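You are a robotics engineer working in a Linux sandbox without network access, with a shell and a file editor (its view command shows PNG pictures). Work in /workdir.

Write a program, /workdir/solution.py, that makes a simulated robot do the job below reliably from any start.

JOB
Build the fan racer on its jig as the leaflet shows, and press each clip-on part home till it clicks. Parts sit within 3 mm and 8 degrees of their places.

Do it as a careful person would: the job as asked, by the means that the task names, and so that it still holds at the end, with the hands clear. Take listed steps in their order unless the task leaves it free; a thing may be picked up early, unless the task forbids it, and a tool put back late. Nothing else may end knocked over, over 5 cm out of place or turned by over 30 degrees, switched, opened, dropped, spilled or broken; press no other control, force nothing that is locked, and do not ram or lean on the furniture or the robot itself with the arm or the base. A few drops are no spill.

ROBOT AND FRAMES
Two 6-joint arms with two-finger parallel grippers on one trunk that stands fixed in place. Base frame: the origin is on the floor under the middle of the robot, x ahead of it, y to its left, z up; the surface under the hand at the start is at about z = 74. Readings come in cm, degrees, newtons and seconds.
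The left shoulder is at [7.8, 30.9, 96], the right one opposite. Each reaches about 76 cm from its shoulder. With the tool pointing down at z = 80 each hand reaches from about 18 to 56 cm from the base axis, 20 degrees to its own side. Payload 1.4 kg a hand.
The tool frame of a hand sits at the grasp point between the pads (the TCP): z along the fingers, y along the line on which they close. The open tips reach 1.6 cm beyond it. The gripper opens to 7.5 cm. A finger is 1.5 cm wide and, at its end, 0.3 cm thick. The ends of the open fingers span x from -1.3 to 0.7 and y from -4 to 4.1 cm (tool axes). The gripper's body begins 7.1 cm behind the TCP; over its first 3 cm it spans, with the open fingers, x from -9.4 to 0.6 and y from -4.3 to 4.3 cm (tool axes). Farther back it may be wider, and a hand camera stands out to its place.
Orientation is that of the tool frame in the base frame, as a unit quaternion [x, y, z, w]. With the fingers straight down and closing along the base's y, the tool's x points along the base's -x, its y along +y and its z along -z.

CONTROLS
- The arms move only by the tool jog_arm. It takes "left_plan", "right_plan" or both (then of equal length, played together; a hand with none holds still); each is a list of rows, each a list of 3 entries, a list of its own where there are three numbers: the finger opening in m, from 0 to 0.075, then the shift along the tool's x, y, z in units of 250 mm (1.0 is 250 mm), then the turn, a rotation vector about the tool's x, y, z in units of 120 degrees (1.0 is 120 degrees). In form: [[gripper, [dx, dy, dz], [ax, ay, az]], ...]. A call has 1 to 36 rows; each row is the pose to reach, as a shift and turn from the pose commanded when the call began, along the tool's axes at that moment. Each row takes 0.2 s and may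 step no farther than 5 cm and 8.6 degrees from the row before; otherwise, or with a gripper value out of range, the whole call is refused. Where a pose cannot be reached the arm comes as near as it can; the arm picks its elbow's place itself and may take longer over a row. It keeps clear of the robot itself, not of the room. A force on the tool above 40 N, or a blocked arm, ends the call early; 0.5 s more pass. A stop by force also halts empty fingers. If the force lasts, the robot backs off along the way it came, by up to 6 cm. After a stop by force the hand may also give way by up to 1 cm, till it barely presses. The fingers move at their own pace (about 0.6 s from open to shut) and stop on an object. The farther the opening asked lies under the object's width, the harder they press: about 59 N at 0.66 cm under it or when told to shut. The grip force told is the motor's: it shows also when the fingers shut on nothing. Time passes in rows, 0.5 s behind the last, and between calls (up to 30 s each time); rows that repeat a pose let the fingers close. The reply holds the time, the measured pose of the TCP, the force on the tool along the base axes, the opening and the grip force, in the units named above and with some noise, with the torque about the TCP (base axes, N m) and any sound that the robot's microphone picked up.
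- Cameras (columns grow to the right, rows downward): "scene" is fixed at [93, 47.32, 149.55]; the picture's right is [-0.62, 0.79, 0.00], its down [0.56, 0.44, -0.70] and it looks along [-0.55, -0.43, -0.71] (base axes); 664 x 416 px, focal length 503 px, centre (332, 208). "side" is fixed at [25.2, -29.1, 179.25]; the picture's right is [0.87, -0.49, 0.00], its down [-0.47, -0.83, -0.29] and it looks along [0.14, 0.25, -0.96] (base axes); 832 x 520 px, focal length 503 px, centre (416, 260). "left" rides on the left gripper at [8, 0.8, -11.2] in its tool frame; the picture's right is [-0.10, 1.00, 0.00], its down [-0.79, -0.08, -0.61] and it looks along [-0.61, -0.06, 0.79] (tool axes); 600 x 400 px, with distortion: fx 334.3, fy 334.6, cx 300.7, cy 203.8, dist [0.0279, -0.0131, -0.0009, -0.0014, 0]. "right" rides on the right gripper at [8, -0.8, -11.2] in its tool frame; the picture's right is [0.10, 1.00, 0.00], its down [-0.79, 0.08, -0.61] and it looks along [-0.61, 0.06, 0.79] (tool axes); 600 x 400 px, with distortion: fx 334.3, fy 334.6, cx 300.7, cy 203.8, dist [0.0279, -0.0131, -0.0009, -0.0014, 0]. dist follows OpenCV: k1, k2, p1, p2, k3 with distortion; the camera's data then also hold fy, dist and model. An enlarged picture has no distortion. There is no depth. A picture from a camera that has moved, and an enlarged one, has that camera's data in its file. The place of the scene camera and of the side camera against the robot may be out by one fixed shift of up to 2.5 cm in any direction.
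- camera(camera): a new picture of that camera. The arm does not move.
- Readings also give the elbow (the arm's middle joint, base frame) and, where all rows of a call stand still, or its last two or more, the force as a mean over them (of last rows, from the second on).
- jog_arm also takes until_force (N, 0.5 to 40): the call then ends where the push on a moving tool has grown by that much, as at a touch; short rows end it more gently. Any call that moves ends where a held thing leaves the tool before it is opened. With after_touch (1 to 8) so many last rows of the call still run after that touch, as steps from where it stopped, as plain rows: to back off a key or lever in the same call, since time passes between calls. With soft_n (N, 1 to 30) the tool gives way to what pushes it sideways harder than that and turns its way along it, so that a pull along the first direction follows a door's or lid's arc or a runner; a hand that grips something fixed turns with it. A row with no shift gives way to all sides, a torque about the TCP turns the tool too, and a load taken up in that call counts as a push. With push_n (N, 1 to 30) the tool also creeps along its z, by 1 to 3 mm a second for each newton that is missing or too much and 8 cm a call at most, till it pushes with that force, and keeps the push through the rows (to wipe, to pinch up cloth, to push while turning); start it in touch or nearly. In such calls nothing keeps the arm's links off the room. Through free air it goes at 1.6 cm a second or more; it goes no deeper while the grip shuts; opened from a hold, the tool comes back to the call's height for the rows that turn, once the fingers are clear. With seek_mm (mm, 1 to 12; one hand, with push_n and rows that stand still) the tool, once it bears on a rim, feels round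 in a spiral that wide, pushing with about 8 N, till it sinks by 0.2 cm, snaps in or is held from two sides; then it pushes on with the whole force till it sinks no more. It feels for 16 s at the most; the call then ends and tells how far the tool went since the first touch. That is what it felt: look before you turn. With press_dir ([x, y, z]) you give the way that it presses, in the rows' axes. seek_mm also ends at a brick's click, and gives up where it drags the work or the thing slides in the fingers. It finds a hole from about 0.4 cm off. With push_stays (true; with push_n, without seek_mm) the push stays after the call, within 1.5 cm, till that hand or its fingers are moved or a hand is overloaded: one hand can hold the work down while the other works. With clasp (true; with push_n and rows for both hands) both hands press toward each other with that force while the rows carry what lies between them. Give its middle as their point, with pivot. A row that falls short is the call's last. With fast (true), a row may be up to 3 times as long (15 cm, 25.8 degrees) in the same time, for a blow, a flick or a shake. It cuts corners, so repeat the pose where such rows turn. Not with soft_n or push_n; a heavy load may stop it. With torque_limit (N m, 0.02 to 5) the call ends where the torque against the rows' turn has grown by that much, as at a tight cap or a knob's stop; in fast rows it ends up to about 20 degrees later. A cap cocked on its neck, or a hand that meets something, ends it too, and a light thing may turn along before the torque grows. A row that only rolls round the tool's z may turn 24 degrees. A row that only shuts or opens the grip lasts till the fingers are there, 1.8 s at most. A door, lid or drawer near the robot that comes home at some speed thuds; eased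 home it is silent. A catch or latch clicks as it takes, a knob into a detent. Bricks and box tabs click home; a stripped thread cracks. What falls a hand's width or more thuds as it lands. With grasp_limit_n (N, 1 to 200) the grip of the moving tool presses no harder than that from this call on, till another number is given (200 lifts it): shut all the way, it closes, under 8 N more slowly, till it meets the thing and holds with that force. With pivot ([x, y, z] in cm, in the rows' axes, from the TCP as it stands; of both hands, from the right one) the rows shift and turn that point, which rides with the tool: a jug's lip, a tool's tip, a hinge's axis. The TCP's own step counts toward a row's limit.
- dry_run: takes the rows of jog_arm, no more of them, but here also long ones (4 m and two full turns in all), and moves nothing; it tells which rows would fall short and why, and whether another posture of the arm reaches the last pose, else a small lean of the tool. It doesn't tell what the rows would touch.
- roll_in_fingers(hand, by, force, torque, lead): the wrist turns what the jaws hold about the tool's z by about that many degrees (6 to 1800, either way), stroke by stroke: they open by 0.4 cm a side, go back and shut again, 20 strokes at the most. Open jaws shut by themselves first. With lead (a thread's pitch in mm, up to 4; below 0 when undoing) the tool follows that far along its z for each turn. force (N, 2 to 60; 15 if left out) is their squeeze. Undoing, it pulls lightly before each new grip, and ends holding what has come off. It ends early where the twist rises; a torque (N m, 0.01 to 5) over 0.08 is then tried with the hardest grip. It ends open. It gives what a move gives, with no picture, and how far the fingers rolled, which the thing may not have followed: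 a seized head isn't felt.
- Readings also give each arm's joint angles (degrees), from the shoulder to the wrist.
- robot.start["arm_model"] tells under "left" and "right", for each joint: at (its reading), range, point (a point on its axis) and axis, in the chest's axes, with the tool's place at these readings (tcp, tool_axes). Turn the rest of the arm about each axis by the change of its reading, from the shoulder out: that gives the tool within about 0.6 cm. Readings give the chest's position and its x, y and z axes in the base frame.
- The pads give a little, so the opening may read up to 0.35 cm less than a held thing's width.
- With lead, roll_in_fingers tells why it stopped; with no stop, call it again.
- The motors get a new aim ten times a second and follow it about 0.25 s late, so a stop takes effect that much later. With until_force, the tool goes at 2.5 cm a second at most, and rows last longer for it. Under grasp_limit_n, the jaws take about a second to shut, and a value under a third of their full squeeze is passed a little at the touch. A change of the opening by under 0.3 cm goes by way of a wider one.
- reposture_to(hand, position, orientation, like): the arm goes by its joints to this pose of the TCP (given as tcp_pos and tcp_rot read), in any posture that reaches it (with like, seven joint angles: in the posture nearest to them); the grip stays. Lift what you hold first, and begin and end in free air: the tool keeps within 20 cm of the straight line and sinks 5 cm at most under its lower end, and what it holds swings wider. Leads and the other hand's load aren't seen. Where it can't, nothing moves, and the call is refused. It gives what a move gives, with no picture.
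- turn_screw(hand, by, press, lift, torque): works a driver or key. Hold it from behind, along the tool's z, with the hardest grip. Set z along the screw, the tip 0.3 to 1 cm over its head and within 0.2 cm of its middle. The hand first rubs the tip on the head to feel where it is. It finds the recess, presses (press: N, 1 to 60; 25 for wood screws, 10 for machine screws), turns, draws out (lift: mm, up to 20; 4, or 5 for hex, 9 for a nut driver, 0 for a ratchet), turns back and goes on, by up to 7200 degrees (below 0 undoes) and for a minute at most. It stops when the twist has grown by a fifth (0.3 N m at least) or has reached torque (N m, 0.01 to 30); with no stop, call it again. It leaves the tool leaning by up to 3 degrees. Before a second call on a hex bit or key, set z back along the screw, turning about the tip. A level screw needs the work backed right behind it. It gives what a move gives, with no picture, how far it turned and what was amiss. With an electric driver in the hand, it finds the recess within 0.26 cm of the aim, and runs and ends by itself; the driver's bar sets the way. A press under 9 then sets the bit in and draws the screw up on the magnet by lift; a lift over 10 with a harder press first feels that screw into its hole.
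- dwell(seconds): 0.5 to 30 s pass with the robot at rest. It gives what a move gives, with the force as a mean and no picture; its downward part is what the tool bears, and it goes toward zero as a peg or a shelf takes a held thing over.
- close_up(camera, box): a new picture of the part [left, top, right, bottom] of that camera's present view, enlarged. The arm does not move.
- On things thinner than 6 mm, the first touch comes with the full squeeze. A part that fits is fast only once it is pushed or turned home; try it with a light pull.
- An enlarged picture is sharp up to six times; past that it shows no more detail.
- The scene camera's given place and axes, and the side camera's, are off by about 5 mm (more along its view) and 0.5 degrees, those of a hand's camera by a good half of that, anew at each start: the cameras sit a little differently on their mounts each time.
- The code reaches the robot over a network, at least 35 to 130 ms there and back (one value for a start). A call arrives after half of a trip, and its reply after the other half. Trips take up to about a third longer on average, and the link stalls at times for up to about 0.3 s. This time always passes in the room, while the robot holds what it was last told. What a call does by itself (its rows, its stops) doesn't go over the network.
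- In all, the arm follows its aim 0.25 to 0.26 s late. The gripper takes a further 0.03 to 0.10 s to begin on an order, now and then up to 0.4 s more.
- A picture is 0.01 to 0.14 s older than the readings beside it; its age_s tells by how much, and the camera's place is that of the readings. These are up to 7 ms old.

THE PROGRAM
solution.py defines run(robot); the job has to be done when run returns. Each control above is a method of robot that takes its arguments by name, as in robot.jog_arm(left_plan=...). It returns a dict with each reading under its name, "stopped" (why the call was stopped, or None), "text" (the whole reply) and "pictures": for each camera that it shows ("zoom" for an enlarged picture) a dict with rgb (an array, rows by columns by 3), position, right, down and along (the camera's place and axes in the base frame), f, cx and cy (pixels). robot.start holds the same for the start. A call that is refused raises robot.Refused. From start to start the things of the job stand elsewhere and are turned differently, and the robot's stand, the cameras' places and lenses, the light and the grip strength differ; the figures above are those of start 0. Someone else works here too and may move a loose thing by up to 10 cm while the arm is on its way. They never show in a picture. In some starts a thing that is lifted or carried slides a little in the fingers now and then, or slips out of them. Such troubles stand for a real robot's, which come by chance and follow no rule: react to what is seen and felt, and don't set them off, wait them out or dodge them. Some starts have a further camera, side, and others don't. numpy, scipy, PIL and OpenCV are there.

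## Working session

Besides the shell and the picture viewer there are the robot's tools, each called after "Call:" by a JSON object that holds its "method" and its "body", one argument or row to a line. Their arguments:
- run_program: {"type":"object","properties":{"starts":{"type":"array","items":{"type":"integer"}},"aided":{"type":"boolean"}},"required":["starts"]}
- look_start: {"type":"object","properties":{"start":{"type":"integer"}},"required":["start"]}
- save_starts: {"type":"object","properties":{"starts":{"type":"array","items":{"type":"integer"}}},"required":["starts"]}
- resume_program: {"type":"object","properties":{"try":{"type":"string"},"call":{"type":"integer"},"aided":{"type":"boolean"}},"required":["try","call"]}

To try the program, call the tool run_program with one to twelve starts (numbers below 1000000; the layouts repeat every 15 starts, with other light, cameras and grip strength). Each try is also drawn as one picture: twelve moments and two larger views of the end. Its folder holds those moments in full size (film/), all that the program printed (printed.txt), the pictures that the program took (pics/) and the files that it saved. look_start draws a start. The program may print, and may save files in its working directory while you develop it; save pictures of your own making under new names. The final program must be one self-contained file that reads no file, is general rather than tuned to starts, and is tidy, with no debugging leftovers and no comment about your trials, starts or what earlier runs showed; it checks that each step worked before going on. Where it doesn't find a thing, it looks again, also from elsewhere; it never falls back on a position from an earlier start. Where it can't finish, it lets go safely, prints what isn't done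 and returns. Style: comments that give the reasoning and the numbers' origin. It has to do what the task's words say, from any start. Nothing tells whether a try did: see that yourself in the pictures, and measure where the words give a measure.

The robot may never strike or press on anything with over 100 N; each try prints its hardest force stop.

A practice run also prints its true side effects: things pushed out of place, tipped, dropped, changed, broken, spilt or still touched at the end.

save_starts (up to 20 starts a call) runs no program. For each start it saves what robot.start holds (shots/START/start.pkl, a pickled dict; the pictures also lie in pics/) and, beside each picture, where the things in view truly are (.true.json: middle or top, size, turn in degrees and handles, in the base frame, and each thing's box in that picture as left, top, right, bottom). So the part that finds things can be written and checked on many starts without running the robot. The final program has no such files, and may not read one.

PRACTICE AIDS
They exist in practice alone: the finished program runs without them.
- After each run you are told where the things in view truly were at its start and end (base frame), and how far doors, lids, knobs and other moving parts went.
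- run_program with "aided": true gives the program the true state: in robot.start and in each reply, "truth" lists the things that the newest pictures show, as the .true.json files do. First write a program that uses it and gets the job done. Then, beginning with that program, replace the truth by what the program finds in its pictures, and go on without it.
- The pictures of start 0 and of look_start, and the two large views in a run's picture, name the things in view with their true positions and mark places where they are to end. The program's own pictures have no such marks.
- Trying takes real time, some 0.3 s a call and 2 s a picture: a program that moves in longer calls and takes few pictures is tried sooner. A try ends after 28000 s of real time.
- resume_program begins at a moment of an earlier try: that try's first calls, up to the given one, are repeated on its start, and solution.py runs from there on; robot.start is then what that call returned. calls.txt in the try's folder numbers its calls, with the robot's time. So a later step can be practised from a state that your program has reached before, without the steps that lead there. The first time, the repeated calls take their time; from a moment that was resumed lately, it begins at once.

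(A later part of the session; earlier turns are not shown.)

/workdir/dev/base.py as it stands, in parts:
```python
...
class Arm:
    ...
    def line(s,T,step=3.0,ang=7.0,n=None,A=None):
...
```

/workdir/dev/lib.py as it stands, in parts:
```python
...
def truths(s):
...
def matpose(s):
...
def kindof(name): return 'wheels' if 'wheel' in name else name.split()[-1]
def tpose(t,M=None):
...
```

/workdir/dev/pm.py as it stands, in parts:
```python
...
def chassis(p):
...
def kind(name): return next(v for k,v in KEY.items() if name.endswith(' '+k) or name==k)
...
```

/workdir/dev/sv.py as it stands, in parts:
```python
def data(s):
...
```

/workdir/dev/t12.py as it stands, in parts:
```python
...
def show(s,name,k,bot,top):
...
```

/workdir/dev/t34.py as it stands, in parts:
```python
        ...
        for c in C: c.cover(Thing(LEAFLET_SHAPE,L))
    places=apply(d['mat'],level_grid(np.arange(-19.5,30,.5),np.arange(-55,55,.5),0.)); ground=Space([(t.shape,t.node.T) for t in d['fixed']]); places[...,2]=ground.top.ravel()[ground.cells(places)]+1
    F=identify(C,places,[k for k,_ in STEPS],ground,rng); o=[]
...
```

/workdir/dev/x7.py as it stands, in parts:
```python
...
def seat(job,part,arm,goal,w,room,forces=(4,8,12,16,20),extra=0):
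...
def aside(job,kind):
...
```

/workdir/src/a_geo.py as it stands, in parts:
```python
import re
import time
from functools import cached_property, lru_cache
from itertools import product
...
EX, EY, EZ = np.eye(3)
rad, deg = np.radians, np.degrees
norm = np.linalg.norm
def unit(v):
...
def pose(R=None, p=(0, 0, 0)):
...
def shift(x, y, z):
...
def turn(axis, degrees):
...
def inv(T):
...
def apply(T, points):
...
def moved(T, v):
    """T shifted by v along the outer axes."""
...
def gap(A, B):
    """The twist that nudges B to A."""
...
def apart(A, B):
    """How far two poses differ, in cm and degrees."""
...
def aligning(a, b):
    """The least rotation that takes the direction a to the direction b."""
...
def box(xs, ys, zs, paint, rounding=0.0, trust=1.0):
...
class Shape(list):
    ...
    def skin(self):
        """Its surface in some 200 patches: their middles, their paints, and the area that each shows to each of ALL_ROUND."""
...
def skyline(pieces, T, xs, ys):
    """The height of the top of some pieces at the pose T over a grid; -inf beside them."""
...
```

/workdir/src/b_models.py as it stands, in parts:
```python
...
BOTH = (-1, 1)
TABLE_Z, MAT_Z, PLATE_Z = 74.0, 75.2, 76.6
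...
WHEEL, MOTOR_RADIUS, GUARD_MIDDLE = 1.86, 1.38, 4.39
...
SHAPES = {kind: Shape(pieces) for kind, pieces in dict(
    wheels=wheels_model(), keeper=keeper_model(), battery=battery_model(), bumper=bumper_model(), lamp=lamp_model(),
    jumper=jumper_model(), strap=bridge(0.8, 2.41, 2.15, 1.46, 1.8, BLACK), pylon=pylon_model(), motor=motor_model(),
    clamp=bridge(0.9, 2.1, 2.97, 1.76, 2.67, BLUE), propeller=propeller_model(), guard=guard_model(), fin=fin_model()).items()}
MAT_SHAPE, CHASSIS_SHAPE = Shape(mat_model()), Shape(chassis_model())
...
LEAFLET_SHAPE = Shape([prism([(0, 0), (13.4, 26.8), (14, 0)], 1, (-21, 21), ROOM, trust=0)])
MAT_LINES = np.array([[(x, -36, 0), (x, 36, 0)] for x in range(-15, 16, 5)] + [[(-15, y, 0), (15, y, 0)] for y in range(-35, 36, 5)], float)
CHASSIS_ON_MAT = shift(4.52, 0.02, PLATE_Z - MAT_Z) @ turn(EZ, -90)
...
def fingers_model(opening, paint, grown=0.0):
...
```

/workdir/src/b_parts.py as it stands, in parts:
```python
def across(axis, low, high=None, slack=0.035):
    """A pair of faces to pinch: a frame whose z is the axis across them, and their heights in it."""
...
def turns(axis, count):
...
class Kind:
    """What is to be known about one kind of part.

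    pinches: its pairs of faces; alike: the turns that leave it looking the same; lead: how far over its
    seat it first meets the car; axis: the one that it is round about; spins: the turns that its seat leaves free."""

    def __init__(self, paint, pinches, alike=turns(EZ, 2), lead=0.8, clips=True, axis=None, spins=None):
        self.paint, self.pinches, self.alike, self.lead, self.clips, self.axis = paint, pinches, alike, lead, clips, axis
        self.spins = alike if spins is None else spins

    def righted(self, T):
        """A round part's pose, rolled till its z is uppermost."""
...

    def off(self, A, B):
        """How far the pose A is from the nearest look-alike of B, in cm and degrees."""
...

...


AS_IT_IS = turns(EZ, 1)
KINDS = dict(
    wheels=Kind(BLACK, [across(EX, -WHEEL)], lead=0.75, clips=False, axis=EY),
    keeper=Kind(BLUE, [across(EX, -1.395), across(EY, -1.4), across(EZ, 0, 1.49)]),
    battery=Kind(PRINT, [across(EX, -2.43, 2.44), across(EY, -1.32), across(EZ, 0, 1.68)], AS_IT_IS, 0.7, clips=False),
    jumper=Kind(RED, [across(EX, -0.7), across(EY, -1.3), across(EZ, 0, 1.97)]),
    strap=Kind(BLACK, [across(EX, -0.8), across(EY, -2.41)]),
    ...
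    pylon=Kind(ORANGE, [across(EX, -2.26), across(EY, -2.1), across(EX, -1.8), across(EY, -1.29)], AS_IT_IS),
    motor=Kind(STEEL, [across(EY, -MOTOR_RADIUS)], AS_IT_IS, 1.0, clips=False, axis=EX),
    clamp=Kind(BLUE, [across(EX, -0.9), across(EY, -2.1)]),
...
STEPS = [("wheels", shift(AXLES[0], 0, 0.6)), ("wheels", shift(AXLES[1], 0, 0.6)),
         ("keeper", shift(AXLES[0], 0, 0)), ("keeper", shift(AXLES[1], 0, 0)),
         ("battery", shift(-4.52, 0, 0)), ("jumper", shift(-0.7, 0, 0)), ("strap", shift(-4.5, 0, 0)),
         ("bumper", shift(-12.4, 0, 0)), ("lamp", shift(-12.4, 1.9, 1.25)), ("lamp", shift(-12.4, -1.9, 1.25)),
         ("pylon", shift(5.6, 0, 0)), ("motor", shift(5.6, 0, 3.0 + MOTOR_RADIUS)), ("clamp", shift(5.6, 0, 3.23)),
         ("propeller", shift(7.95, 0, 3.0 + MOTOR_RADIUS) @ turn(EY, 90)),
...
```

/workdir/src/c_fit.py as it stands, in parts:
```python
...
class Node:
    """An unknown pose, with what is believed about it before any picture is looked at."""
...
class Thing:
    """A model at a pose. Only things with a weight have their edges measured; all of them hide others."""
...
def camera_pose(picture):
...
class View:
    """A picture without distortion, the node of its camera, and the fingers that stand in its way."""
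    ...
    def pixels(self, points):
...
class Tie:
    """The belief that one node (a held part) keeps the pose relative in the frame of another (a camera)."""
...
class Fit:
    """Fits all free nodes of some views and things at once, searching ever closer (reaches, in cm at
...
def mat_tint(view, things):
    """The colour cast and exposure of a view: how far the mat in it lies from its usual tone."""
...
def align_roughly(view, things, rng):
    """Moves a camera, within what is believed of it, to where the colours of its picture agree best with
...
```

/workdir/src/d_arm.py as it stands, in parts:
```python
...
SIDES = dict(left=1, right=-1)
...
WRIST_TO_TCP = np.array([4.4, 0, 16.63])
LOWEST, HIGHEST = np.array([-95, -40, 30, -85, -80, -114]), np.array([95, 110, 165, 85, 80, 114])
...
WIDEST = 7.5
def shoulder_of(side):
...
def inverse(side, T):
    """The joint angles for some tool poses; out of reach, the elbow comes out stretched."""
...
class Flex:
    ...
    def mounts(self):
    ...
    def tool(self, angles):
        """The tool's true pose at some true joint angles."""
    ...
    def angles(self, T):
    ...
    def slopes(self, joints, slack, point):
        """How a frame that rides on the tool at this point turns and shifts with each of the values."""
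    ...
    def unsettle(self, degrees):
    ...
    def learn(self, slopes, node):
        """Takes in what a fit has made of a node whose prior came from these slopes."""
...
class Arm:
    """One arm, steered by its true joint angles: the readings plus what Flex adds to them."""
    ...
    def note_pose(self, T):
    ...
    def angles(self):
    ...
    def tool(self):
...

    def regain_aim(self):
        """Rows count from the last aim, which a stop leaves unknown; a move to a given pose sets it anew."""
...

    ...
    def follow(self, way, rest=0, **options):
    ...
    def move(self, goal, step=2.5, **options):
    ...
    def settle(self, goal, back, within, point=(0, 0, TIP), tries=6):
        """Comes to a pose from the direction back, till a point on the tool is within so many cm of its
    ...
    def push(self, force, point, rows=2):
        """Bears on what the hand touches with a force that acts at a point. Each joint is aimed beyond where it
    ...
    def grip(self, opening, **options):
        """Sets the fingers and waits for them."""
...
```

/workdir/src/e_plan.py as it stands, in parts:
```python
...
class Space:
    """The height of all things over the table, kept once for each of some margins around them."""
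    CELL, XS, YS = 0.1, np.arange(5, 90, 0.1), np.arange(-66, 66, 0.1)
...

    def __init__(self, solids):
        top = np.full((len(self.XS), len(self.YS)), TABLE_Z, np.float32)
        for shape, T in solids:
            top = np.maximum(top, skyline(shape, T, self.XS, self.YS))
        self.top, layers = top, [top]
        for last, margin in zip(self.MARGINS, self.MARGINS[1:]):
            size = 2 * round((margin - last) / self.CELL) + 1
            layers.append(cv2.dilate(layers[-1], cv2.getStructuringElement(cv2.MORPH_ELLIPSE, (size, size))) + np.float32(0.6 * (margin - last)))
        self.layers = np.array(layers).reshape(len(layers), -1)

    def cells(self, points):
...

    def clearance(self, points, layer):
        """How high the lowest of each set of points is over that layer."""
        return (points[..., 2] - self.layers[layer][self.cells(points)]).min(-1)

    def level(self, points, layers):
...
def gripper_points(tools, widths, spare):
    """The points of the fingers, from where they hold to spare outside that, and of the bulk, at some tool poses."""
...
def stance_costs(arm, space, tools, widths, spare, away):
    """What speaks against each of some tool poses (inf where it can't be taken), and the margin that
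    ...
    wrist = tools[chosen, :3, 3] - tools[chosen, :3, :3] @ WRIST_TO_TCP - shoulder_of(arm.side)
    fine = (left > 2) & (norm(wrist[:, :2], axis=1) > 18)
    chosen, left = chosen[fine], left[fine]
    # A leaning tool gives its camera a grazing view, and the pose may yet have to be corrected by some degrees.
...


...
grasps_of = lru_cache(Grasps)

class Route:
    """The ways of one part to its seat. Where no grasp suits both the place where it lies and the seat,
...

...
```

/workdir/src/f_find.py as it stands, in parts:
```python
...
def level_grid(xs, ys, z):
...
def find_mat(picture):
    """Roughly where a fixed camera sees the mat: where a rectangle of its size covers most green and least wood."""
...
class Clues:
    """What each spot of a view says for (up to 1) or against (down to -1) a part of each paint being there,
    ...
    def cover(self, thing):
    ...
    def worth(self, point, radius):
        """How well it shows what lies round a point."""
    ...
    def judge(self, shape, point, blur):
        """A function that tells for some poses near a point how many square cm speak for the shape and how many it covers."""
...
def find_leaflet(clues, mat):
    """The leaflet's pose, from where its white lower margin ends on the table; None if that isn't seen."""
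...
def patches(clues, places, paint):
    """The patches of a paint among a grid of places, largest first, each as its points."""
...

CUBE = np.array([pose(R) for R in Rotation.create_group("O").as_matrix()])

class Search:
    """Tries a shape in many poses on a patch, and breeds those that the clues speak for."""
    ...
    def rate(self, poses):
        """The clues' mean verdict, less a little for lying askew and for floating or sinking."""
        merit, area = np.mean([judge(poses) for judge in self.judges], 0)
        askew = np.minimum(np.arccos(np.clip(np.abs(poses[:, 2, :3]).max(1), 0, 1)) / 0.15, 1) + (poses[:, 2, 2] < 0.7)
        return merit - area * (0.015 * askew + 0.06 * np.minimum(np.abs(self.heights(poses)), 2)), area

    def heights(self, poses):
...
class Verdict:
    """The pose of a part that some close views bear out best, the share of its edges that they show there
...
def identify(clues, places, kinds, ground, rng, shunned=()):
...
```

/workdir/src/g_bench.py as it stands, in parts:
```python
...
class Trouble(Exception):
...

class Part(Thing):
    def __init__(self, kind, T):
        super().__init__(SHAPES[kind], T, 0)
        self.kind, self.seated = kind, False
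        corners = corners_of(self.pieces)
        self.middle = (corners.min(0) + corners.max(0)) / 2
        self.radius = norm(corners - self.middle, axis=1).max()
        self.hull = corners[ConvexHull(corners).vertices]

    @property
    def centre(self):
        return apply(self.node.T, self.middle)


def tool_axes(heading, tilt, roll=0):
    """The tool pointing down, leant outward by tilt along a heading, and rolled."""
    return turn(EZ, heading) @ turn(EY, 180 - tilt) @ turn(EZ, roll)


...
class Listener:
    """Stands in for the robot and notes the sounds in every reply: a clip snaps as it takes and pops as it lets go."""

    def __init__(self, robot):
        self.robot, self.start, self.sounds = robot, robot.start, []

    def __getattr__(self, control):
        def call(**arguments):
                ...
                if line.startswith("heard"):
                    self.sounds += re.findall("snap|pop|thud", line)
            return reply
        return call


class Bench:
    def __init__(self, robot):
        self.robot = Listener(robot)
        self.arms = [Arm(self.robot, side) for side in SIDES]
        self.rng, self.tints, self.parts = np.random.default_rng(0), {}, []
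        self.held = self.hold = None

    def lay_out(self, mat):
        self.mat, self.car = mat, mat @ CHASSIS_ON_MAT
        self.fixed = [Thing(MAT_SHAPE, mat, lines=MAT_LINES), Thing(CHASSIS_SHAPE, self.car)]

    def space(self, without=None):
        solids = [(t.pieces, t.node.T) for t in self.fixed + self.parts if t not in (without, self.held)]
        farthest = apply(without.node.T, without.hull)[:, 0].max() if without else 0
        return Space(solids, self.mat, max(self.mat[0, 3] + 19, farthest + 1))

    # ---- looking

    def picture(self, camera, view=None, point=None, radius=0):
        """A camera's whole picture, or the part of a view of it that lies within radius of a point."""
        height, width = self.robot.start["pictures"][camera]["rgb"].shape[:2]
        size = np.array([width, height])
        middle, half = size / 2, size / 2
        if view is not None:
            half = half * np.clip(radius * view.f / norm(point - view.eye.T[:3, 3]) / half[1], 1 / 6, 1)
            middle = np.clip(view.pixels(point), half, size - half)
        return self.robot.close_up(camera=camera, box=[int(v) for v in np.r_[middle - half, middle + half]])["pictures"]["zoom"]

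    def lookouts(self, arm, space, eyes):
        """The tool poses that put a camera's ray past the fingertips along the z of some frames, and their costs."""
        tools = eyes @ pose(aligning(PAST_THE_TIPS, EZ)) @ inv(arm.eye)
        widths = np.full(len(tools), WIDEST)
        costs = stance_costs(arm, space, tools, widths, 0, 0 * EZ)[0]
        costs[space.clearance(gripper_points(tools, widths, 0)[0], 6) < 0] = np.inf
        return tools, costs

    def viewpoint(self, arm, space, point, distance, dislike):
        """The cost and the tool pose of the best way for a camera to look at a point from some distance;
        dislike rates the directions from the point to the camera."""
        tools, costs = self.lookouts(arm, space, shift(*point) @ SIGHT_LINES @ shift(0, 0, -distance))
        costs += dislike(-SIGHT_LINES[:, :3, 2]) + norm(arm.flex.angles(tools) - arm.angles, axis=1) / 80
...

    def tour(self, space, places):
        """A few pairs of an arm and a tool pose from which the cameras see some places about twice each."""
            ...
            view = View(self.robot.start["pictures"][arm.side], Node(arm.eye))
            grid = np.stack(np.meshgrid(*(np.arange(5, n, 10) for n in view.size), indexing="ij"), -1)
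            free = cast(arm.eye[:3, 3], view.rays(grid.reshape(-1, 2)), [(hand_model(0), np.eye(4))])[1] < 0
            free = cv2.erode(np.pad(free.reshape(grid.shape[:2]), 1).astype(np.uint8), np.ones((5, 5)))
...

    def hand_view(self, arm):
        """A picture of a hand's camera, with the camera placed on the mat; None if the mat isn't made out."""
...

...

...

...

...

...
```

```bash
cd /workdir && python3 - <<'EOF'
p='src/e_plan.py'; s=open(p).read()
s=s.replace('''    """The height of all things over the table, kept once for each of some margins around them."""''','''    """A map of the heights of some things, kept once for each of some margins around them."""''')
s=s.replace("top = np.full((len(self.XS), len(self.YS)), TABLE_Z, np.float32)","top = np.zeros((len(self.XS), len(self.YS)), np.float32)")
s=s.replace('''    def clearance(self, points, layer):
        """How high the lowest of each set of points is over that layer."""
        return (points[..., 2] - self.layers[layer][self.cells(points)]).min(-1)
''','''    def height(self, points, layer=0):
        return self.layers[layer][self.cells(points)]

    def clearance(self, points, layer):
        """How high the lowest of each set of points is over that layer."""
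        return (points[..., 2] - self.height(points, layer)).min(-1)
''')
s=s[:s.index('class Route:')]
s+='''def resting(shape, down):
    """The direction in a shape that ends up pointing down when it is let go with this one down."""
    planes = ConvexHull(shape.hull).equations
    weights = shape.skin[2].sum(0)
    depths = -planes @ np.r_[weights @ shape.skin[0] / weights.sum(), 1]
    for _ in range(12):     # it tips onto the facet that is under its middle, again and again
        down = planes[(planes[:, :3] @ down / depths).argmax(), :3]
    return down


def stances(arm, space, poses, alike, tools, widths, spare, away=None):
    """For each pose of a part and each grasp: the cost, the number of the part's best look-alike, and the
    fingers' margin. The tool stands off by away, or else by 4 cm along its own axis."""
    world = (poses[:, None, None] @ alike[:, None] @ tools).reshape(-1, 4, 4)
    size = len(poses), len(alike), len(tools)
    costs, room = (a.reshape(size) for a in stance_costs(arm, space, world, np.broadcast_to(widths, size).ravel(), spare,
                                                         -4 * world[:, :3, 2] if away is None else away))
    best = costs.argmin(1)[:, None]
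    return np.take_along_axis(costs, best, 1)[:, 0], best[:, 0], np.take_along_axis(room, best, 1)[:, 0]


class Route:
    """The ways of one part to its seat. Where no grasp suits both the place where it lies and the seat,
    it is set down on the mat in between, turned or righted, and taken anew by either hand.
    With some points to keep from, it is only to be put aside."""
    DETOUR, TAKING_SPARE, PUTTING_SPARE = 4.0, 0.3, 0.15

    def __init__(self, arms, space, mat, part, seat, keep_from=()):
        self.arms, self.space, self.mat, self.part, self.seat, self.keep_from = arms, space, mat, part, seat, keep_from
        self.kind, self.grasps = KINDS[part.kind], grasps_of(part.kind)
        g = self.grasps
        self.taking = {arm: self.takes(arm, part.node.T[None], g.tool, g.width)[0][0] + g.weakness for arm in arms}
        self.seating = {arm: self.seats(arm, g.tool, g.width, g.touch)[0][0] + g.weakness for arm in arms}
        self.few = np.unique(np.concatenate([g.best(c, 1) for c in (g.weakness, *self.taking.values(), *self.seating.values())]))

    def takes(self, arm, poses, tools, widths):
        return stances(arm, self.space, poses, self.kind.alike, tools, widths, self.TAKING_SPARE)

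    def puts(self, arm, poses, tools, widths):
        return stances(arm, self.space, poses, self.kind.alike, tools, widths, self.PUTTING_SPARE, 3 * EZ)

    def seats(self, arm, tools, widths, touches):
        """A part that is held off its middle tends to tip as it is pressed, and one that is held high is aimed badly."""
        costs, spin, room = stances(arm, self.space, moved(self.seat, self.kind.drop * EZ)[None], self.kind.spins, tools, widths,
                                    self.PUTTING_SPARE, 3 * self.seat[:3, 2])
        return costs + norm(touches[:, :2], axis=1) * (0.6 if self.kind.clips else 0.2) + 0.15 * np.abs(touches[:, 2]), spin, room

    def spots(self, count):
        """Some well spread places on the mat with room around them, as near as may be to both arms."""
        space, size = self.space, norm(self.part.shape.hull[:, :2], axis=1).max()
        free = cv2.distanceTransform((np.abs(space.top - MAT_Z) < 0.1).astype(np.uint8), cv2.DIST_L2, 5).ravel() * space.CELL
        places = apply(self.mat, [(x, y, 0) for x in np.arange(-13, 14) for y in np.arange(-34, 35)])
        room = free[space.cells(places)] - size
        merit = np.where(room > 0.8, np.minimum(room, 3.5) - 0.1 * np.abs(places[:, 0] - 40) - 0.05 * np.abs(places[:, 1]), -np.inf)
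        for point in self.keep_from:
            merit[norm(places - point, axis=1) < 13] = -np.inf
        found = []
        while len(found) < count and np.isfinite(merit.max()):
            found.append(places[merit.argmax()])
            merit[norm(places - found[-1], axis=1) < 7] = -np.inf
        return found

    def postures(self):
        """The ways for the part to lie in between, each with the ways to be let go so that it falls that way.
        One regrasp turns it by a quarter at most, so from its back it goes by way of a side."""
        shape, down = self.part.shape, -self.part.node.T[2, :3]
        if down[2] < -0.7:
            return [(np.eye(4), [np.eye(4)])]
        downs = [-EZ]
        for start in [down] + [s * axis for axis in (EX, EY) for s in BOTH if down[2] > 0.5]:
            if all(np.max(self.kind.alike[:, :3, :3] @ resting(shape, start) @ other) < 0.9 for other in downs):
                downs.append(resting(shape, start))
        found = []
        for side in downs:
            lying = pose(aligning(side, -EZ))
            leans = [turn(axis, 13 * s) @ lying for axis in (EX, EY) for s in BOTH
                     if resting(shape, -(turn(axis, 16 * s) @ lying)[2, :3]) @ side > 0.98]
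            found.append((lying, [lying] + leans * bool(side @ down < 0.7)))
        return found

    @cached_property
    def rests(self):
        """Poses to let the part go in, the cost of going on from each, and that of going by one with each of the few grasps."""
        hull, g, postures = self.part.shape.hull, self.grasps, self.postures()
        stand = lambda T: shift(0, 0, -apply(T, hull)[:, 2].min()) @ T
        lying, let_go, falls_to, risks = [], [], [], []
        for spot, (posture, leans) in product(self.spots(6 if len(postures) < 3 else 3), postures):
            for yaw in turns(EZ, 12)[:max(12 // ((posture @ self.kind.alike @ inv(posture))[:, 2, 2] > 0.99).sum(), 1)]:
                let_go += [shift(*spot) @ yaw @ stand(lean) for lean in leans]
                falls_to += [len(lying)] * len(leans)
                risks += [self.DETOUR] + [self.DETOUR + 2] * (len(leans) - 1)
                lying.append(shift(*spot) @ yaw @ stand(posture))
        lying, let_go = np.reshape(lying, (-1, 4, 4)), np.reshape(let_go, (-1, 4, 4))
        few = g.tool[self.few], g.width[self.few]
        taking = {arm: self.takes(arm, lying, *few)[0] + g.weakness[self.few] for arm in self.arms}
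        putting = {arm: self.puts(arm, let_go, *few)[0] for arm in self.arms}
        via = dict.fromkeys(self.arms, np.inf)
        for _ in range(len(postures) + 1):
            values = np.min([(taking[arm] + np.minimum(self.seating[arm][self.few], via[arm])).min(1) for arm in self.arms], 0)
            values = np.minimum(values, 60)[falls_to] + risks       # a dead end is still a place to put it
            via = {arm: (putting[arm] + values[:, None]).min(0, initial=np.inf) for arm in self.arms}
        return let_go, values, via

    @cached_property
    def start(self):
        """The best way to take the part up: the cost of the whole way, the arm and the grasp's number."""
        totals = {arm: self.taking[arm] + (np.inf if len(self.keep_from) else self.seating[arm]) for arm in self.arms}
        least = sum(min(c.min() for c in costs.values()) for costs in (self.taking, self.seating))
        if np.isfinite([c.min() for c in self.taking.values()]).any() and not min(c.min() for c in totals.values()) < least + self.DETOUR + 2:
            for arm, total in totals.items():
                total[self.few] = np.minimum(total[self.few], self.taking[arm][self.few] + self.rests[2][arm])
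        arm = min(totals, key=lambda a: totals[a].min())
        return totals[arm].min(), arm, totals[arm].argmin()

    def goal(self, arm, tool, number, to_seat=True):
        """Where to bring the part when a grasp has the tool at this pose in it: its pose there, whether that
        is the seat, and the fingers' margin. None if there is no place for it."""
        g = self.grasps
        cost, spin, room = (a.item() for a in self.seats(arm, tool[None], g.width[number], g.touch[[number]]))
        cost = cost + g.weakness[number] if to_seat and not len(self.keep_from) else np.inf
        if not cost < min(c.min() for c in self.seating.values()) + self.DETOUR + 3:
            let_go, values, _ = self.rests
            costs, alike, rooms = (a[:, 0] for a in self.puts(arm, let_go, tool[None], g.width[number]))
            if (costs + values).min(initial=np.inf) + 1 < cost:
                best = (costs + values).argmin()
                return let_go[best] @ self.kind.alike[alike[best]], False, rooms[best]
        return (self.seat @ self.kind.spins[spin], True, room) if np.isfinite(cost) else None
'''
open(p,'w').write(s)

p='src/b_parts.py'; s=open(p).read()
s=s.replace('''    seat it first meets the car; axis: the one that it is round about; spins: the turns that its seat leaves free."""

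    def __init__(self, paint, pinches, alike=turns(EZ, 2), lead=0.8, clips=True, axis=None, spins=None):
        self.paint, self.pinches, self.alike, self.lead, self.clips, self.axis = paint, pinches, alike, lead, clips, axis
        self.spins = alike if spins is None else spins
''','''    seat it first meets the car; axis: the one that it is round about; spins: the turns that its seat leaves
    free; drop: how far over its seat it may be let go."""

    def __init__(self, paint, pinches, alike=turns(EZ, 2), lead=0.8, clips=True, axis=None, spins=None, drop=0.0):
        self.paint, self.pinches, self.alike, self.lead, self.clips, self.axis = paint, pinches, alike, lead, clips, axis
        self.spins, self.drop = alike if spins is None else spins, drop
''')
s=s.replace('''AS_IT_IS = turns(EZ, 1)
''','''AS_IT_IS = turns(EZ, 1)
ROLLED = np.array([yaw @ turn(EY, roll) for yaw in turns(EZ, 2) for roll in (0, -20, 20, -40, 40)])
''').replace("wheels=Kind(BLACK, [across(EX, -WHEEL)], lead=0.75, clips=False, axis=EY)","wheels=Kind(BLACK, [across(EX, -WHEEL)], ROLLED, 0.75, clips=False, axis=EY)")
s=s.replace("AS_IT_IS, 1.0, clips=False, axis=EX)","AS_IT_IS, 1.0, clips=False, axis=EX, drop=0.3)")
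open(p,'w').write(s)

p='src/f_find.py'; s=open(p).read()
s=s.replace('''        """The clues' mean verdict, less a little for lying askew and for floating or sinking."""''','''        """The clues' mean verdict, less a little for lying askew and for floating or sinking, and all for being off the table."""''')
s=s.replace('''        return merit - area * (0.015 * askew + 0.06 * np.minimum(np.abs(self.heights(poses)), 2)), area''','''        off = self.ground.height(poses[:, :3, :3] @ self.shape.middle + poses[:, :3, 3]) < TABLE_Z - 1
        return merit - area * (0.015 * askew + 0.06 * np.minimum(np.abs(self.heights(poses)), 2) + off), area''')
open(p,'w').write(s)
EOF
sed -i 's/places\[...,2\]=ground.top.ravel()\[ground.cells(places)\]+1/places[...,2]=np.maximum(ground.height(places),TABLE_Z)+1/' dev/t34.py dev/t30.py
(python3 dev/t34.py a 0 1 3 4 5 6 & python3 dev/t34.py b 7 8 10 11 13 14; wait)
```

```text
0 18 found 16 t 0.9 3.7 [20.  8.]
1 17 found 16 t 0.7 3.0 [21.  1.] wheels e0.2 y1 t3/55 at [-8. 41.];
3 18 found 16 t 0.8 3.0 [20. -6.] bumper e0.6 y-1 t0/32 at [ 1. 38.];
4 18 found 16 t 0.7 2.8 [21. -2.]
5 18 found 16 t 0.7 2.6 [23.  2.] fin e0.5 y-180 t26/0 at [ 18. -26.];
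6 18 found 16 t 0.7 3.5 [23. -0.]
7 18 found 16 t 0.9 3.4 [19.  3.]
8 17 found 16 t 0.7 3.1 [22.  5.] bumper e0.4 y0 t15/36 at [ 2. 38.];
10 17 found 16 t 0.7 3.0 [22. -1.] fin e0.3 y172 t24/0 at [ -3. -39.]; strap e3.6 y-19 t32/90 at [-19.  28.];
11 18 found 16 t 0.7 2.8 [23.  3.] guard e0.3 y4 t179/0 at [ -0. -22.];
13 18 found 16 t 0.7 3.0 [20. -0.] pylon e1.0 y-167 t180/74 at [ 21. -24.]; wheels e0.1 y-0 t1/28 at [ 4. 33.]; bumper e0.3 y-0 t22/0 at [-18.  32.];
14 18 found 16 t 0.7 3.3 [19.  8.]
```

```bash
cd /workdir && python3 - <<'EOF'
p='src/e_plan.py'; s=open(p).read()
s=s.replace('''    def __init__(self, solids):
        top = np.zeros((len(self.XS), len(self.YS)), np.float32)
        for shape, T in solids:
            top = np.maximum(top, skyline(shape, T, self.XS, self.YS))
        self.top, layers = top, [top]
        for last, margin in zip(self.MARGINS, self.MARGINS[1:]):
            size = 2 * round((margin - last) / self.CELL) + 1
            layers.append(cv2.dilate(layers[-1], cv2.getStructuringElement(cv2.MORPH_ELLIPSE, (size, size))) + np.float32(0.6 * (margin - last)))
        self.layers = np.array(layers).reshape(len(layers), -1)
''','''    def __init__(self, solids):
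        layers = np.zeros((len(self.MARGINS), len(self.XS), len(self.YS)), np.float32)
        for shape, T in solids:
            np.maximum(layers[0], skyline(shape, T, self.XS, self.YS), out=layers[0])
        for k, more in enumerate(np.diff(self.MARGINS)):
            size = 2 * round(more / self.CELL) + 1
            layers[k + 1] = cv2.dilate(layers[k], cv2.getStructuringElement(cv2.MORPH_ELLIPSE, (size, size))) + np.float32(0.6 * more)
        self.top, self.layers = layers[0], layers.reshape(len(layers), -1)
''')
s=s.replace('''    fine = (left > 2) & (norm(wrist[:, :2], axis=1) > 18)
''','''    fine = (left > 2) & (norm(wrist[:, :2], axis=1) > 18) & (wrist[:, 1] * SIDES[arm.side] > -48)     # clear of itself and the other arm
''')
open(p,'w').write(s)

p='src/f_find.py'; s=open(p).read()
s=s.replace('''CUBE = np.array(''','''def is_gone(clues, thing):
    """Whether some view that has a good sight of a thing's place shows the bare ground there, and none shows the thing."""
    centre = apply(thing.node.T, thing.shape.middle)
    says = [np.divide(*clue.judge(thing.shape, centre, 0.25)(thing.node.T[None]))[0]
            for clue in clues if clue.worth(centre, thing.shape.radius) > 0.35]
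    return bool(says) and max(says) < -0.25


CUBE = np.array(''')
open(p,'w').write(s)

p='src/d_arm.py'; s=open(p).read()
s=s.replace('''    def regain_aim(self):''','''    @property
    def astray(self):
        """Whether it has come to rest farther from its aim than friction accounts for."""
        return self.aim is None or np.abs(inverse(self.side, self.aim) - self.joints).max() > 4

    def regain_aim(self):''')
open(p,'w').write(s)

p='src/g_bench.py'; s=open(p).read()
head=s[:s.index('class Part(Thing):')]
mid=s[s.index('def tool_axes'):s.index('class Bench:')]
tour=s[s.index('    def tour(self'):s.index('    def hand_view')]
tour=tour.replace('''            grid = np.stack(np.meshgrid(*(np.arange(5, n, 10) for n in view.size), indexing="ij"), -1)
''','''            grid = view.grid(10).swapaxes(0, 1)
''')
part='''class Part(Thing):
    """A part of the kit. It is sure once it has been inspected closely, till something touches it."""

    def __init__(self, kind, T):
        super().__init__(SHAPES[kind], T, 0)
        self.kind, self.sure, self.step, self.clipped = kind, False, None, False

    @property
    def centre(self):
        return apply(self.node.T, self.shape.middle)


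def spread_of(degrees, cm, axes=np.eye(3)):
    both = np.kron(np.eye(2), axes)
    return both @ np.diag(np.r_[rad(np.ones(3) * degrees), np.ones(3) * cm] ** 2) @ both.T


'''
bench='''class Bench:
    """The robot, and what it knows of the things on the table."""

    def __init__(self, robot):
        self.robot = Listener(robot)
        self.arms = [Arm(self.robot, side) for side in SIDES]
        self.rng, self.tints = np.random.default_rng(0), dict.fromkeys(SIDES, np.zeros(3))
        self.parts, self.lost, self.shunned, self.mapped = [], [], [], (None, None)
        self.arm = self.held = self.hold = self.leaflet = None

    def lay_out(self, mat):
        """Besides the table there are the beam that bears the arms, and the walls of the room beside it."""
        self.mat, self.car = mat, mat @ CHASSIS_ON_MAT
        self.chassis = Thing(CHASSIS_SHAPE, self.car)
        self.fixed = [Thing(MAT_SHAPE, mat, lines=MAT_LINES), self.chassis]
        self.room = [([box((0, 14), (-42, 42), (0, 91), ROOM)], np.eye(4)),
                     ([box((-70, 70), (s * 62, s * 90), (-70, 70), ROOM) for s in BOTH], mat)]

    @property
    def things(self):
        return self.fixed + self.parts

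    def space(self, *without, unknown=()):
        """The heights of all that isn't held. Unknown are places where a part as tall as the guard might stand."""
        solids = [(t.shape, t.node.T) for t in self.things if t not in (*without, self.held)] + self.room
        # The leaflet stands somewhere behind the mat; till it has been seen, all of that side is left alone.
        leaflets = [self.leaflet] if self.leaflet is not None else [self.mat @ shift(19, y, -1.2) for y in (-12, 20)]
        solids += [(LEAFLET_SHAPE, T) for T in leaflets]
        if len(unknown):
            (x0, y0, _), (x1, y1, _) = unknown.min(0), unknown.max(0)
            solids.append(([box((x0 - 2, x1 + 2), (y0 - 2, y1 + 2), (TABLE_Z, MAT_Z + 8.5), ROOM)], np.eye(4)))
        key = np.round([T @ np.r_[shape[0].middle, 1] + T[0] for shape, T in solids], 2).tolist()
        if key != self.mapped[0]:
            self.mapped = key, Space(solids)
        return self.mapped[1]

    # ---- moving

    def check(self, reply):
        if reply["stopped"]:
            raise Trouble(f"the arm was stopped: {reply['stopped']}")

    def way_to(self, arm, goal, space):
        """The true angles on a swing to a pose, drawn up and in as far as it takes to pass 2 cm clear of everything."""
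        start, end = arm.angles, arm.flex.angles(goal)
        load = apply(arm.eye @ self.hold, self.held.shape.hull) if self.held and arm is self.arm else np.zeros((0, 3))
        ramp, best = np.linspace(0, 1, 40)[:, None], None
        for up, fold in ((0, 0), (4, 3), (8, 4), (8, 12), (14, 8), (14, 20), (22, 15), (22, 30), (32, 30), (32, 50)):
            raised = [np.clip(a + (0, -up, fold, (up - fold) / 2, 0, 0), np.minimum(LOWEST, a), np.maximum(HIGHEST, a)) for a in (start, end)]
            corners = [start, *raised, end]
            way = np.vstack([a + (b - a) * ramp[::step] for a, b, step in zip(corners, corners[1:], (3, 1, 3))])
            tools = arm.flex.tool(way)
            carried = load @ tools[:, :3, :3].swapaxes(1, 2) + tools[:, None, :3, 3]
            points = np.concatenate([*gripper_points(tools, np.full(len(tools), max(arm.opening, arm.width)), 0), carried], 1)
            steps = np.array([apart(a, b) for a, b in zip(tools, tools[1:])])
            rows = np.r_[0, np.cumsum((steps / (4.2, 7.4)).max(1) + 1e-9)]
            wide, near = space.clearance(points, 6), space.clearance(points, 4)
            wanted = np.minimum(np.minimum(wide[0] + rows, wide[-1] + rows[-1] - rows), 1.0)
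            wrists = tools[:, :3, 3] - tools[:, :3, :3] @ WRIST_TO_TCP - shoulder_of(arm.side)
            short = max((wanted - wide).max(), 3 * (min(near[0], near[-1], 0.5) - near).max(), 17 - norm(wrists[:, :2], axis=1).min())
            if best is None or short < best[0]:
                best = short, way, rows
            if short < 0.2:
                break
        short, way, rows = best
        if short > 1.5: self.log(f"   (way short by {short:.1f})")  #D
        marks = np.r_[np.linspace(0, max(rows[-1] - 0.4, 0), int(rows[-1]) + 2)[1:], rows[-1]]
        return np.array([np.interp(marks, rows, joint) for joint in way.T]).T

    def swing(self, arm, goal, space):
        for _ in range(2):
            self.check(arm.follow(self.way_to(arm, goal, space), rest=1))
            if not arm.astray:
                return
            self.log("   (astray)", arm.joints, inverse(arm.side, arm.aim))  #D
            arm.regain_aim()
        raise Trouble(f"the {arm.side} arm doesn't get where it is sent")

    def park(self, arm, space):
        side = SIDES[arm.side]
        goal = moved(tool_axes(30 * side, 10), (29, 44 * side, 101))
        if norm(arm.tool[:3, 3] - goal[:3, 3]) > 8:
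            self.swing(arm, goal, space)

    def travel(self, arm, goal, space=None):
        """Brings one arm to a pose; the other makes way first."""
        space = space or self.space()
        for other in self.arms:
            if other is not arm:
                self.park(other, space)
        self.arm = arm
        self.swing(arm, goal, space)

    # ---- looking

    def picture(self, camera, view=None, point=None, radius=0):
        """A camera's whole picture, or the part of a view of it that lies within radius of a point."""
        height, width = self.robot.start["pictures"][camera]["rgb"].shape[:2]
        size = np.array([width, height])
        middle, half = size / 2, size / 2
        if view is not None:
            half = half * np.clip(radius * view.f / norm(point - view.eye.T[:3, 3]) / half[1], 1 / 6, 1)
            middle = np.clip(view.pixels(point), half, size - half)
        return self.robot.close_up(camera=camera, box=[int(v) for v in np.r_[middle - half, middle + half]])["pictures"]["zoom"]

    def closer(self, view, point, radius):
        return View(self.picture(self.arm.side, view, point, radius), view.eye, view.tint, view.hand)

    def expect(self, view):
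        """Places the hand's camera, and the part that is held, where the arm's readings put them."""
        arm = self.arm
        view.slopes = arm.flex.slopes(arm.joints, arm.slack, arm.eye[:3, 3])
        view.eye = Node(arm.tool @ arm.eye, spread=view.slopes @ arm.flex.spread @ view.slopes.T)
        if self.held:
            self.held.node = Node(view.eye.T @ self.hold)
        view.tint = mat_tint(view, self.things)

    def hand_view(self):
        """A picture of the hand's camera, with the camera placed by the mat and the chassis in it. Where
        those aren't made out, it isn't locked and stays where the readings put it."""
        arm = self.arm
        picture = self.picture(arm.side)
        arm.note_pose(camera_pose(picture) @ inv(arm.eye_read))
        arm.flex.unsettle(0.04)
        view, spread = View(picture, None, self.tints[arm.side], (hand_model(arm.width), inv(arm.eye))), arm.flex.spread.copy()
        for again in range(3):
            self.expect(view)
            at_point = arm.flex.slopes(arm.joints, arm.slack, 6 * EZ)[3:]
            doubt = np.sqrt(np.trace(at_point @ arm.flex.spread @ at_point.T))
            if doubt > 0.7 or again:
                align_roughly(view, self.things, self.rng)
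                view.tint = mat_tint(view, self.things)
            fit = Fit([view], self.things, (1.2, 0.7, 0.4, 0.2) if doubt > 0.3 or again else (0.5, 0.25))
            # A fit that has gone astray finds under a tenth of the edges. One that is a square of the mat off misses the chassis.
            (lines, line_count, _), (edges, edge_count, _) = fit.support(printed=True), fit.support(self.chassis)
            view.locked = (edges > 0.25 and edge_count > 30) or (lines > 0.2 and line_count > 15 and doubt < 2 and (edges > 0.1 or edge_count < 60))
            if view.locked:
                self.tints[arm.side] = view.tint
                return view
            arm.flex.unsettle(0.3)
        self.log(f"   (unlocked {lines:.2f}/{line_count} {edges:.2f}/{edge_count} doubt {doubt:.1f})", self.shots + 1)  #D
        arm.flex.spread = spread
        self.expect(view)
        return view

    def look(self):
        """A view from where the hand is, which also tells the arm more about itself."""
        view = self.hand_view()
        fit = None  #D
        if view.locked:
            fit = Fit([view], self.things, (0.12,))
            self.arm.flex.learn(view.slopes, view.eye)
        self.watch(fit, [view])  #D
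        view.eye = Node(view.eye.T)
        return view

    def measure(self, part, belief):
        """Measures a lying part anew, from a belief (a node), and returns the share of its edges that were found."""
        view = self.hand_view()
        part.node = belief
        views, weight, part.weight = [view, self.closer(view, part.centre, part.shape.radius + 0.8)], part.weight, 1.0
        fit = Fit(views, self.things, (0.4, 0.2, 0.1, 0.06))
        self.watch(fit, views)  #D
        self.arm.flex.learn(view.slopes, view.eye)
        part.node, part.weight = Node(part.node.T), weight
        return fit.support(part)[0]

    def calibrate(self, arm, space):
        """Looks at the chassis from two postures, and finds the open fingers in the picture, which tells how
        the camera sits on its mount."""
        side, locks = SIDES[arm.side], 0
        for ahead, aside, tilt, roll in ((-8, 8, 12, 0), (-10, 8, 28, 25), (-12, 3, 20, -20), (-9, 12, 10, 40), (-13, 6, 30, 0)):
            self.travel(arm, moved(tool_axes(-10 * side, tilt, roll * side), self.car[:3, 3] + (ahead, aside * side, 13)), space)
            view = self.look()
            locks += view.locked
            if locks < 2 or not view.locked:
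                continue
            view.hand = None
            fingers = Thing(fingers_model(arm.width, BLACK), Node(view.eye.T @ inv(arm.eye), 0.25, 0.3))
            fit = Fit([view], self.things + [fingers], (0.6, 0.35, 0.2, 0.1, 0.06), spacing=4)
            self.log("cal", arm.side, round(fit.support(fingers)[0], 2), arm.flex.values[33:36], arm.flex.values[:6])  #D
            if fit.support(fingers)[0] > 0.3:
                before, arm.eye = arm.eye, inv(fingers.node.T) @ view.eye.T
                arm.flex.values[36:] = gap(arm.flex.mounts()[1] @ before @ inv(arm.eye), np.eye(4))
                return
        if locks < 2:
            raise Trouble(f"the {arm.side} camera doesn't make out the chassis")

    # ---- finding the parts

    def lookouts(self, arm, space, eyes):
        """The tool poses that put a camera's ray past the fingertips along the z of some frames, and their costs."""
        tools = eyes @ pose(aligning(PAST_THE_TIPS, EZ)) @ inv(arm.eye)
        widths = np.full(len(tools), WIDEST)
        costs = stance_costs(arm, space, tools, widths, 0, 0 * EZ)[0]
        costs[space.clearance(gripper_points(tools, widths, 0)[0], 6) < 0] = np.inf
        return tools, costs

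    def look_at(self, point, radius, earlier):
        """Views a point from close by and aslant, from a side that the earlier views don't show."""
        space, ways, options = self.space(), -SIGHT_LINES[:, :3, 2], []
        dislike = 8 * np.abs(ways[:, 2] - (0.68 if earlier else 0.8))
        dislike += 5 * (space.clearance(point + ways[:, None] * (radius + np.arange(0.5, 12, 0.5))[:, None], 3) < 0)
        for view in earlier:
            dislike += 12 * np.maximum(ways @ unit(view.eye.T[:3, 3] - point) - 0.65, 0)
        for arm, distance in product(self.arms, (19, 23, 28, 34)):
            tools, costs = self.lookouts(arm, space, shift(*point) @ SIGHT_LINES @ shift(0, 0, -distance))
            costs += dislike + distance / 4 + norm(arm.flex.angles(tools) - arm.angles, axis=1) / 80 + (arm is not self.arm)
            options.append((costs.min(), arm, tools[costs.argmin()]))
        cost, arm, tool = min(options, key=lambda option: option[0])
        if not np.isfinite(cost):
            raise Trouble("neither camera gets a sight of it")
        arm.opening = WIDEST
        self.travel(arm, tool, space)
        return self.look()

'''+tour+'''    def places(self, point, reach, ground):
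        """A grid of the places within reach of a point, a centimetre over the ground. Nothing lies
        beyond the table's near edge, and the arms reach nothing that is far behind the mat."""
        low, high = apply(self.mat, [(-19.5, -58, 0), (28, 58, 0)])
        xs, ys, _ = (np.arange(max(c - reach, a), min(c + reach, b), 0.5) for c, a, b in zip(np.clip(point, low, high), low, high))
        grid = level_grid(xs, ys, 0.0)
        grid[..., 2] = np.maximum(ground.height(grid), TABLE_Z) + 1
        return grid

    def ground(self):
        """What a loose part may lie on."""
        return Space([(t.shape, t.node.T) for t in self.fixed + [part for part in self.parts if part.step is not None]])

    def missing(self):
        kinds = [kind for kind, _ in STEPS]
        for part in self.parts:
            kinds.remove(part.kind)
        return kinds

    def forget(self, part):
        self.log("   LOST", part.kind, apply(inv(self.mat), part.centre))  #D
        self.parts.remove(part)
        self.lost.append(part.centre)

    def clues(self, views, but=None):
        """The clues in some views for what isn't known. Loose parts that they show to be gone are forgotten."""
        clues = [Clues(view, self.fixed) for view in views]
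        for part in [part for part in self.parts if part is not but and part.step is None and is_gone(clues, part)]:
            self.forget(part)
        known = [part for part in self.parts if part is not but] + [Thing(LEAFLET_SHAPE, self.leaflet)] * (self.leaflet is not None)
        for clue, thing in product(clues, known):
            clue.cover(thing)
        return clues

    def survey(self, point, reach):
        """Looks over the table within reach of a point for the parts that are missing."""
        ground, views = self.ground(), []
        places = self.places(point, reach, ground)
        likely = places[::6, ::6].reshape(-1, 3)
        likely = likely[(np.abs(apply(inv(self.mat), likely)[:, :2]) < (21, 46)).all(1) | (reach < 30)]
        space = self.space(unknown=likely)
        for arm, tool in self.tour(space, likely):
            arm.opening = 0.0       # shut fingers hide less
            self.travel(arm, tool, space)
            views.append(self.look())
        clues = self.clues(views)
        if self.leaflet is None and reach > 30:
            self.leaflet = find_leaflet(clues, self.mat)
            clues = self.clues(views)
        found = identify(clues, places, self.missing(), ground, self.rng, self.shunned) if clues else []
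        self.log(f"survey {reach}: {len(views)} views", "" if reach > 30 else [(k, (inv(self.mat) @ T)[:2, 3].round().tolist()) for k, T in found], end=" ")  #D
        self.parts += [Part(kind, T) for kind, T in found]
        self.log("missing", self.missing())  #D

    def inspect(self, part):
        """Finds out just how a part lies, from as many sides as it takes; it is forgotten if it isn't there."""
        views, close, verdict, ground = [], [], None, self.ground()
        centre, radius = part.centre, part.shape.radius
        for count in range(1, 7):
            views.append(self.look_at(centre, radius, views))
            close.append(self.closer(views[-1], centre, radius + 1.5))
            self.watch(None, close[-1:], 1)  #D
            if count < 2:
                continue
            clues = self.clues(views, but=part)
            searches = [Search(part.kind, clues, patch, ground, self.rng)
                        for patch in patches(clues, self.places(centre, 4 + radius / 2, ground), KINDS[part.kind].paint)]
            search = max(searches, key=lambda s: s.merit, default=None)
            if search is None or search.share < 0.08:
                break
            verdict = Verdict(search, close, [Thing(t.shape, t.node.T, 0) for t in self.things if t is not part])
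            found = apply(verdict.T if verdict.support > 0.2 else search.poses[0], part.shape.middle)
            # A close-up that was aimed beside the part shows too little of it.
            centred, centre = norm(found - centre) < 2 or count > 2, found
            if verdict.support > 0.28 and verdict.margin > 0.04 and centred or count > 3 and verdict.support < 0.2:
                break
        self.log(f" inspect {part.kind} {count} views", verdict and f"sup {verdict.support:.2f} margin {verdict.margin:.2f} at {apply(inv(self.mat), centre).round(1)} tilt {deg(np.arccos(min(verdict.T[2, 2], 1))):.0f}", self.shots)  #D
        if verdict is None or verdict.support < 0.2:
            self.shunned += [(part.kind, centre)] * (verdict is not None)
            self.forget(part)
            raise Trouble(f"the {part.kind} isn't where it was thought to be")
        part.node, part.sure = Node(verdict.T), True
'''
open(p,'w').write(head+part+mid+bench)
EOF
cat > src/h_job.py <<'EOF'

# ---------------------------------------------------------------------------------------------
# The hands' work on one part: taking it, carrying it, and setting it down or in.
# ---------------------------------------------------------------------------------------------
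GIVE = 0.027        # cm that the readings run ahead of the tool for each newton that it bears


class Hands(Bench):
    def lying(self, part, cm, degrees):
        """The belief that a part lies about where it was seen; if that is flat, it has the height of what is under it."""
        T = part.node.T
        lowest = apply(T, part.shape.hull)[:, 2].min()
        level = min((MAT_Z, TABLE_Z), key=lambda z: abs(z - lowest))
        side = np.abs(T[2, :3]).argmax()
        if abs(T[2, side]) < 0.9985 or abs(lowest - level) > 0.25:
            return Node(T, spread=spread_of(degrees, cm))
        T = pose(aligning(T[:3, side] * np.sign(T[2, side]), EZ) @ T[:3, :3], T[:3, 3])
        T[2, 3] += level - apply(T, part.shape.hull)[:, 2].min()
        return Node(T, spread=spread_of((0.4, 0.4, degrees), (cm, cm, 0.025)))

    def take(self, part, route):
        """Grips a part as the route has it, measuring it twice on the way there and once more in the fingers."""
        cost, arm, self.grasp = route.start
        tool, width, kind = route.grasps.tool[self.grasp], route.grasps.width[self.grasp], route.kind
        _, alike, room = (a.item() for a in route.takes(arm, part.node.T[None], tool[None], width))
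        planned, tool = part.node.T, kind.alike[alike] @ tool
        self.log(f" take {arm.side} cost {cost:.1f} w {width:.2f} room {room} weak {route.grasps.weakness[self.grasp]:.1f} tilt {deg(np.arccos(-(planned @ tool)[2, 2])):.0f}", end="")  #D
        stance = lambda back: kind.rolled_as(part.node.T, planned) @ tool @ shift(0, 0, -back)
        arm.opening = min(width + 2 * (route.TAKING_SPARE + max(room - 0.2, 0)), WIDEST)
        self.travel(arm, stance(6.5))
        part.sure = False
        for back, cm, degrees in ((2.5, 0.25, 4), (0, 0.12, 2)):
            support = self.measure(part, self.lying(part, cm, degrees))
            cm, degrees = kind.off(part.node.T, planned)
            self.log(f" [{support:.2f} {cm:.2f} {degrees:.0f}]", end="")  #D
            if support < 0.17 or cm > 0.7 or degrees > 12:
                raise Trouble(f"the {part.kind} doesn't lie as it did")
            self.check(arm.move(stance(back), 2.5 if back else 1.0))
        off = arm.settle(stance(0), -stance(0)[:3, 2], 0.12)
        self.check(arm.grip(width - 0.8))       # this far under its width gives the full squeeze
        self.log(f" off {off:.2f} width {arm.width}", end="")  #D
        if abs(arm.width - width + 0.12) > 0.4:
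            raise Trouble(f"the fingers didn't shut on the {part.kind} as they should")
        arm.flex.unsettle(0.1)
        support = self.measure(part, Node(part.node.T, spread=spread_of(2.5, (0.12, 0.12, 0.05))))
        # From here on the part's frame is that of the look-alike which was gripped.
        part.node = Node(kind.rolled_as(part.node.T, planned) @ kind.alike[alike])
        self.held, self.width = part, arm.width
        self.hold = self.first_hold = inv(arm.tool @ arm.eye) @ part.node.T
        self.log(f" sup {support:.2f} in hand", self.show(gap(route.grasps.tool[self.grasp], inv(arm.eye @ self.hold))), self.shots)  #D

    def stance(self, goal):
        """The tool's pose that puts the held part at a goal."""
        return goal @ inv(self.arm.eye @ self.hold)

    def felt(self, goal):
        """Where the arm's readings put the held part, in the frame of a goal."""
        return (inv(goal) @ self.arm.tool @ self.arm.eye @ self.hold)[:3, 3]

    def look_held(self):
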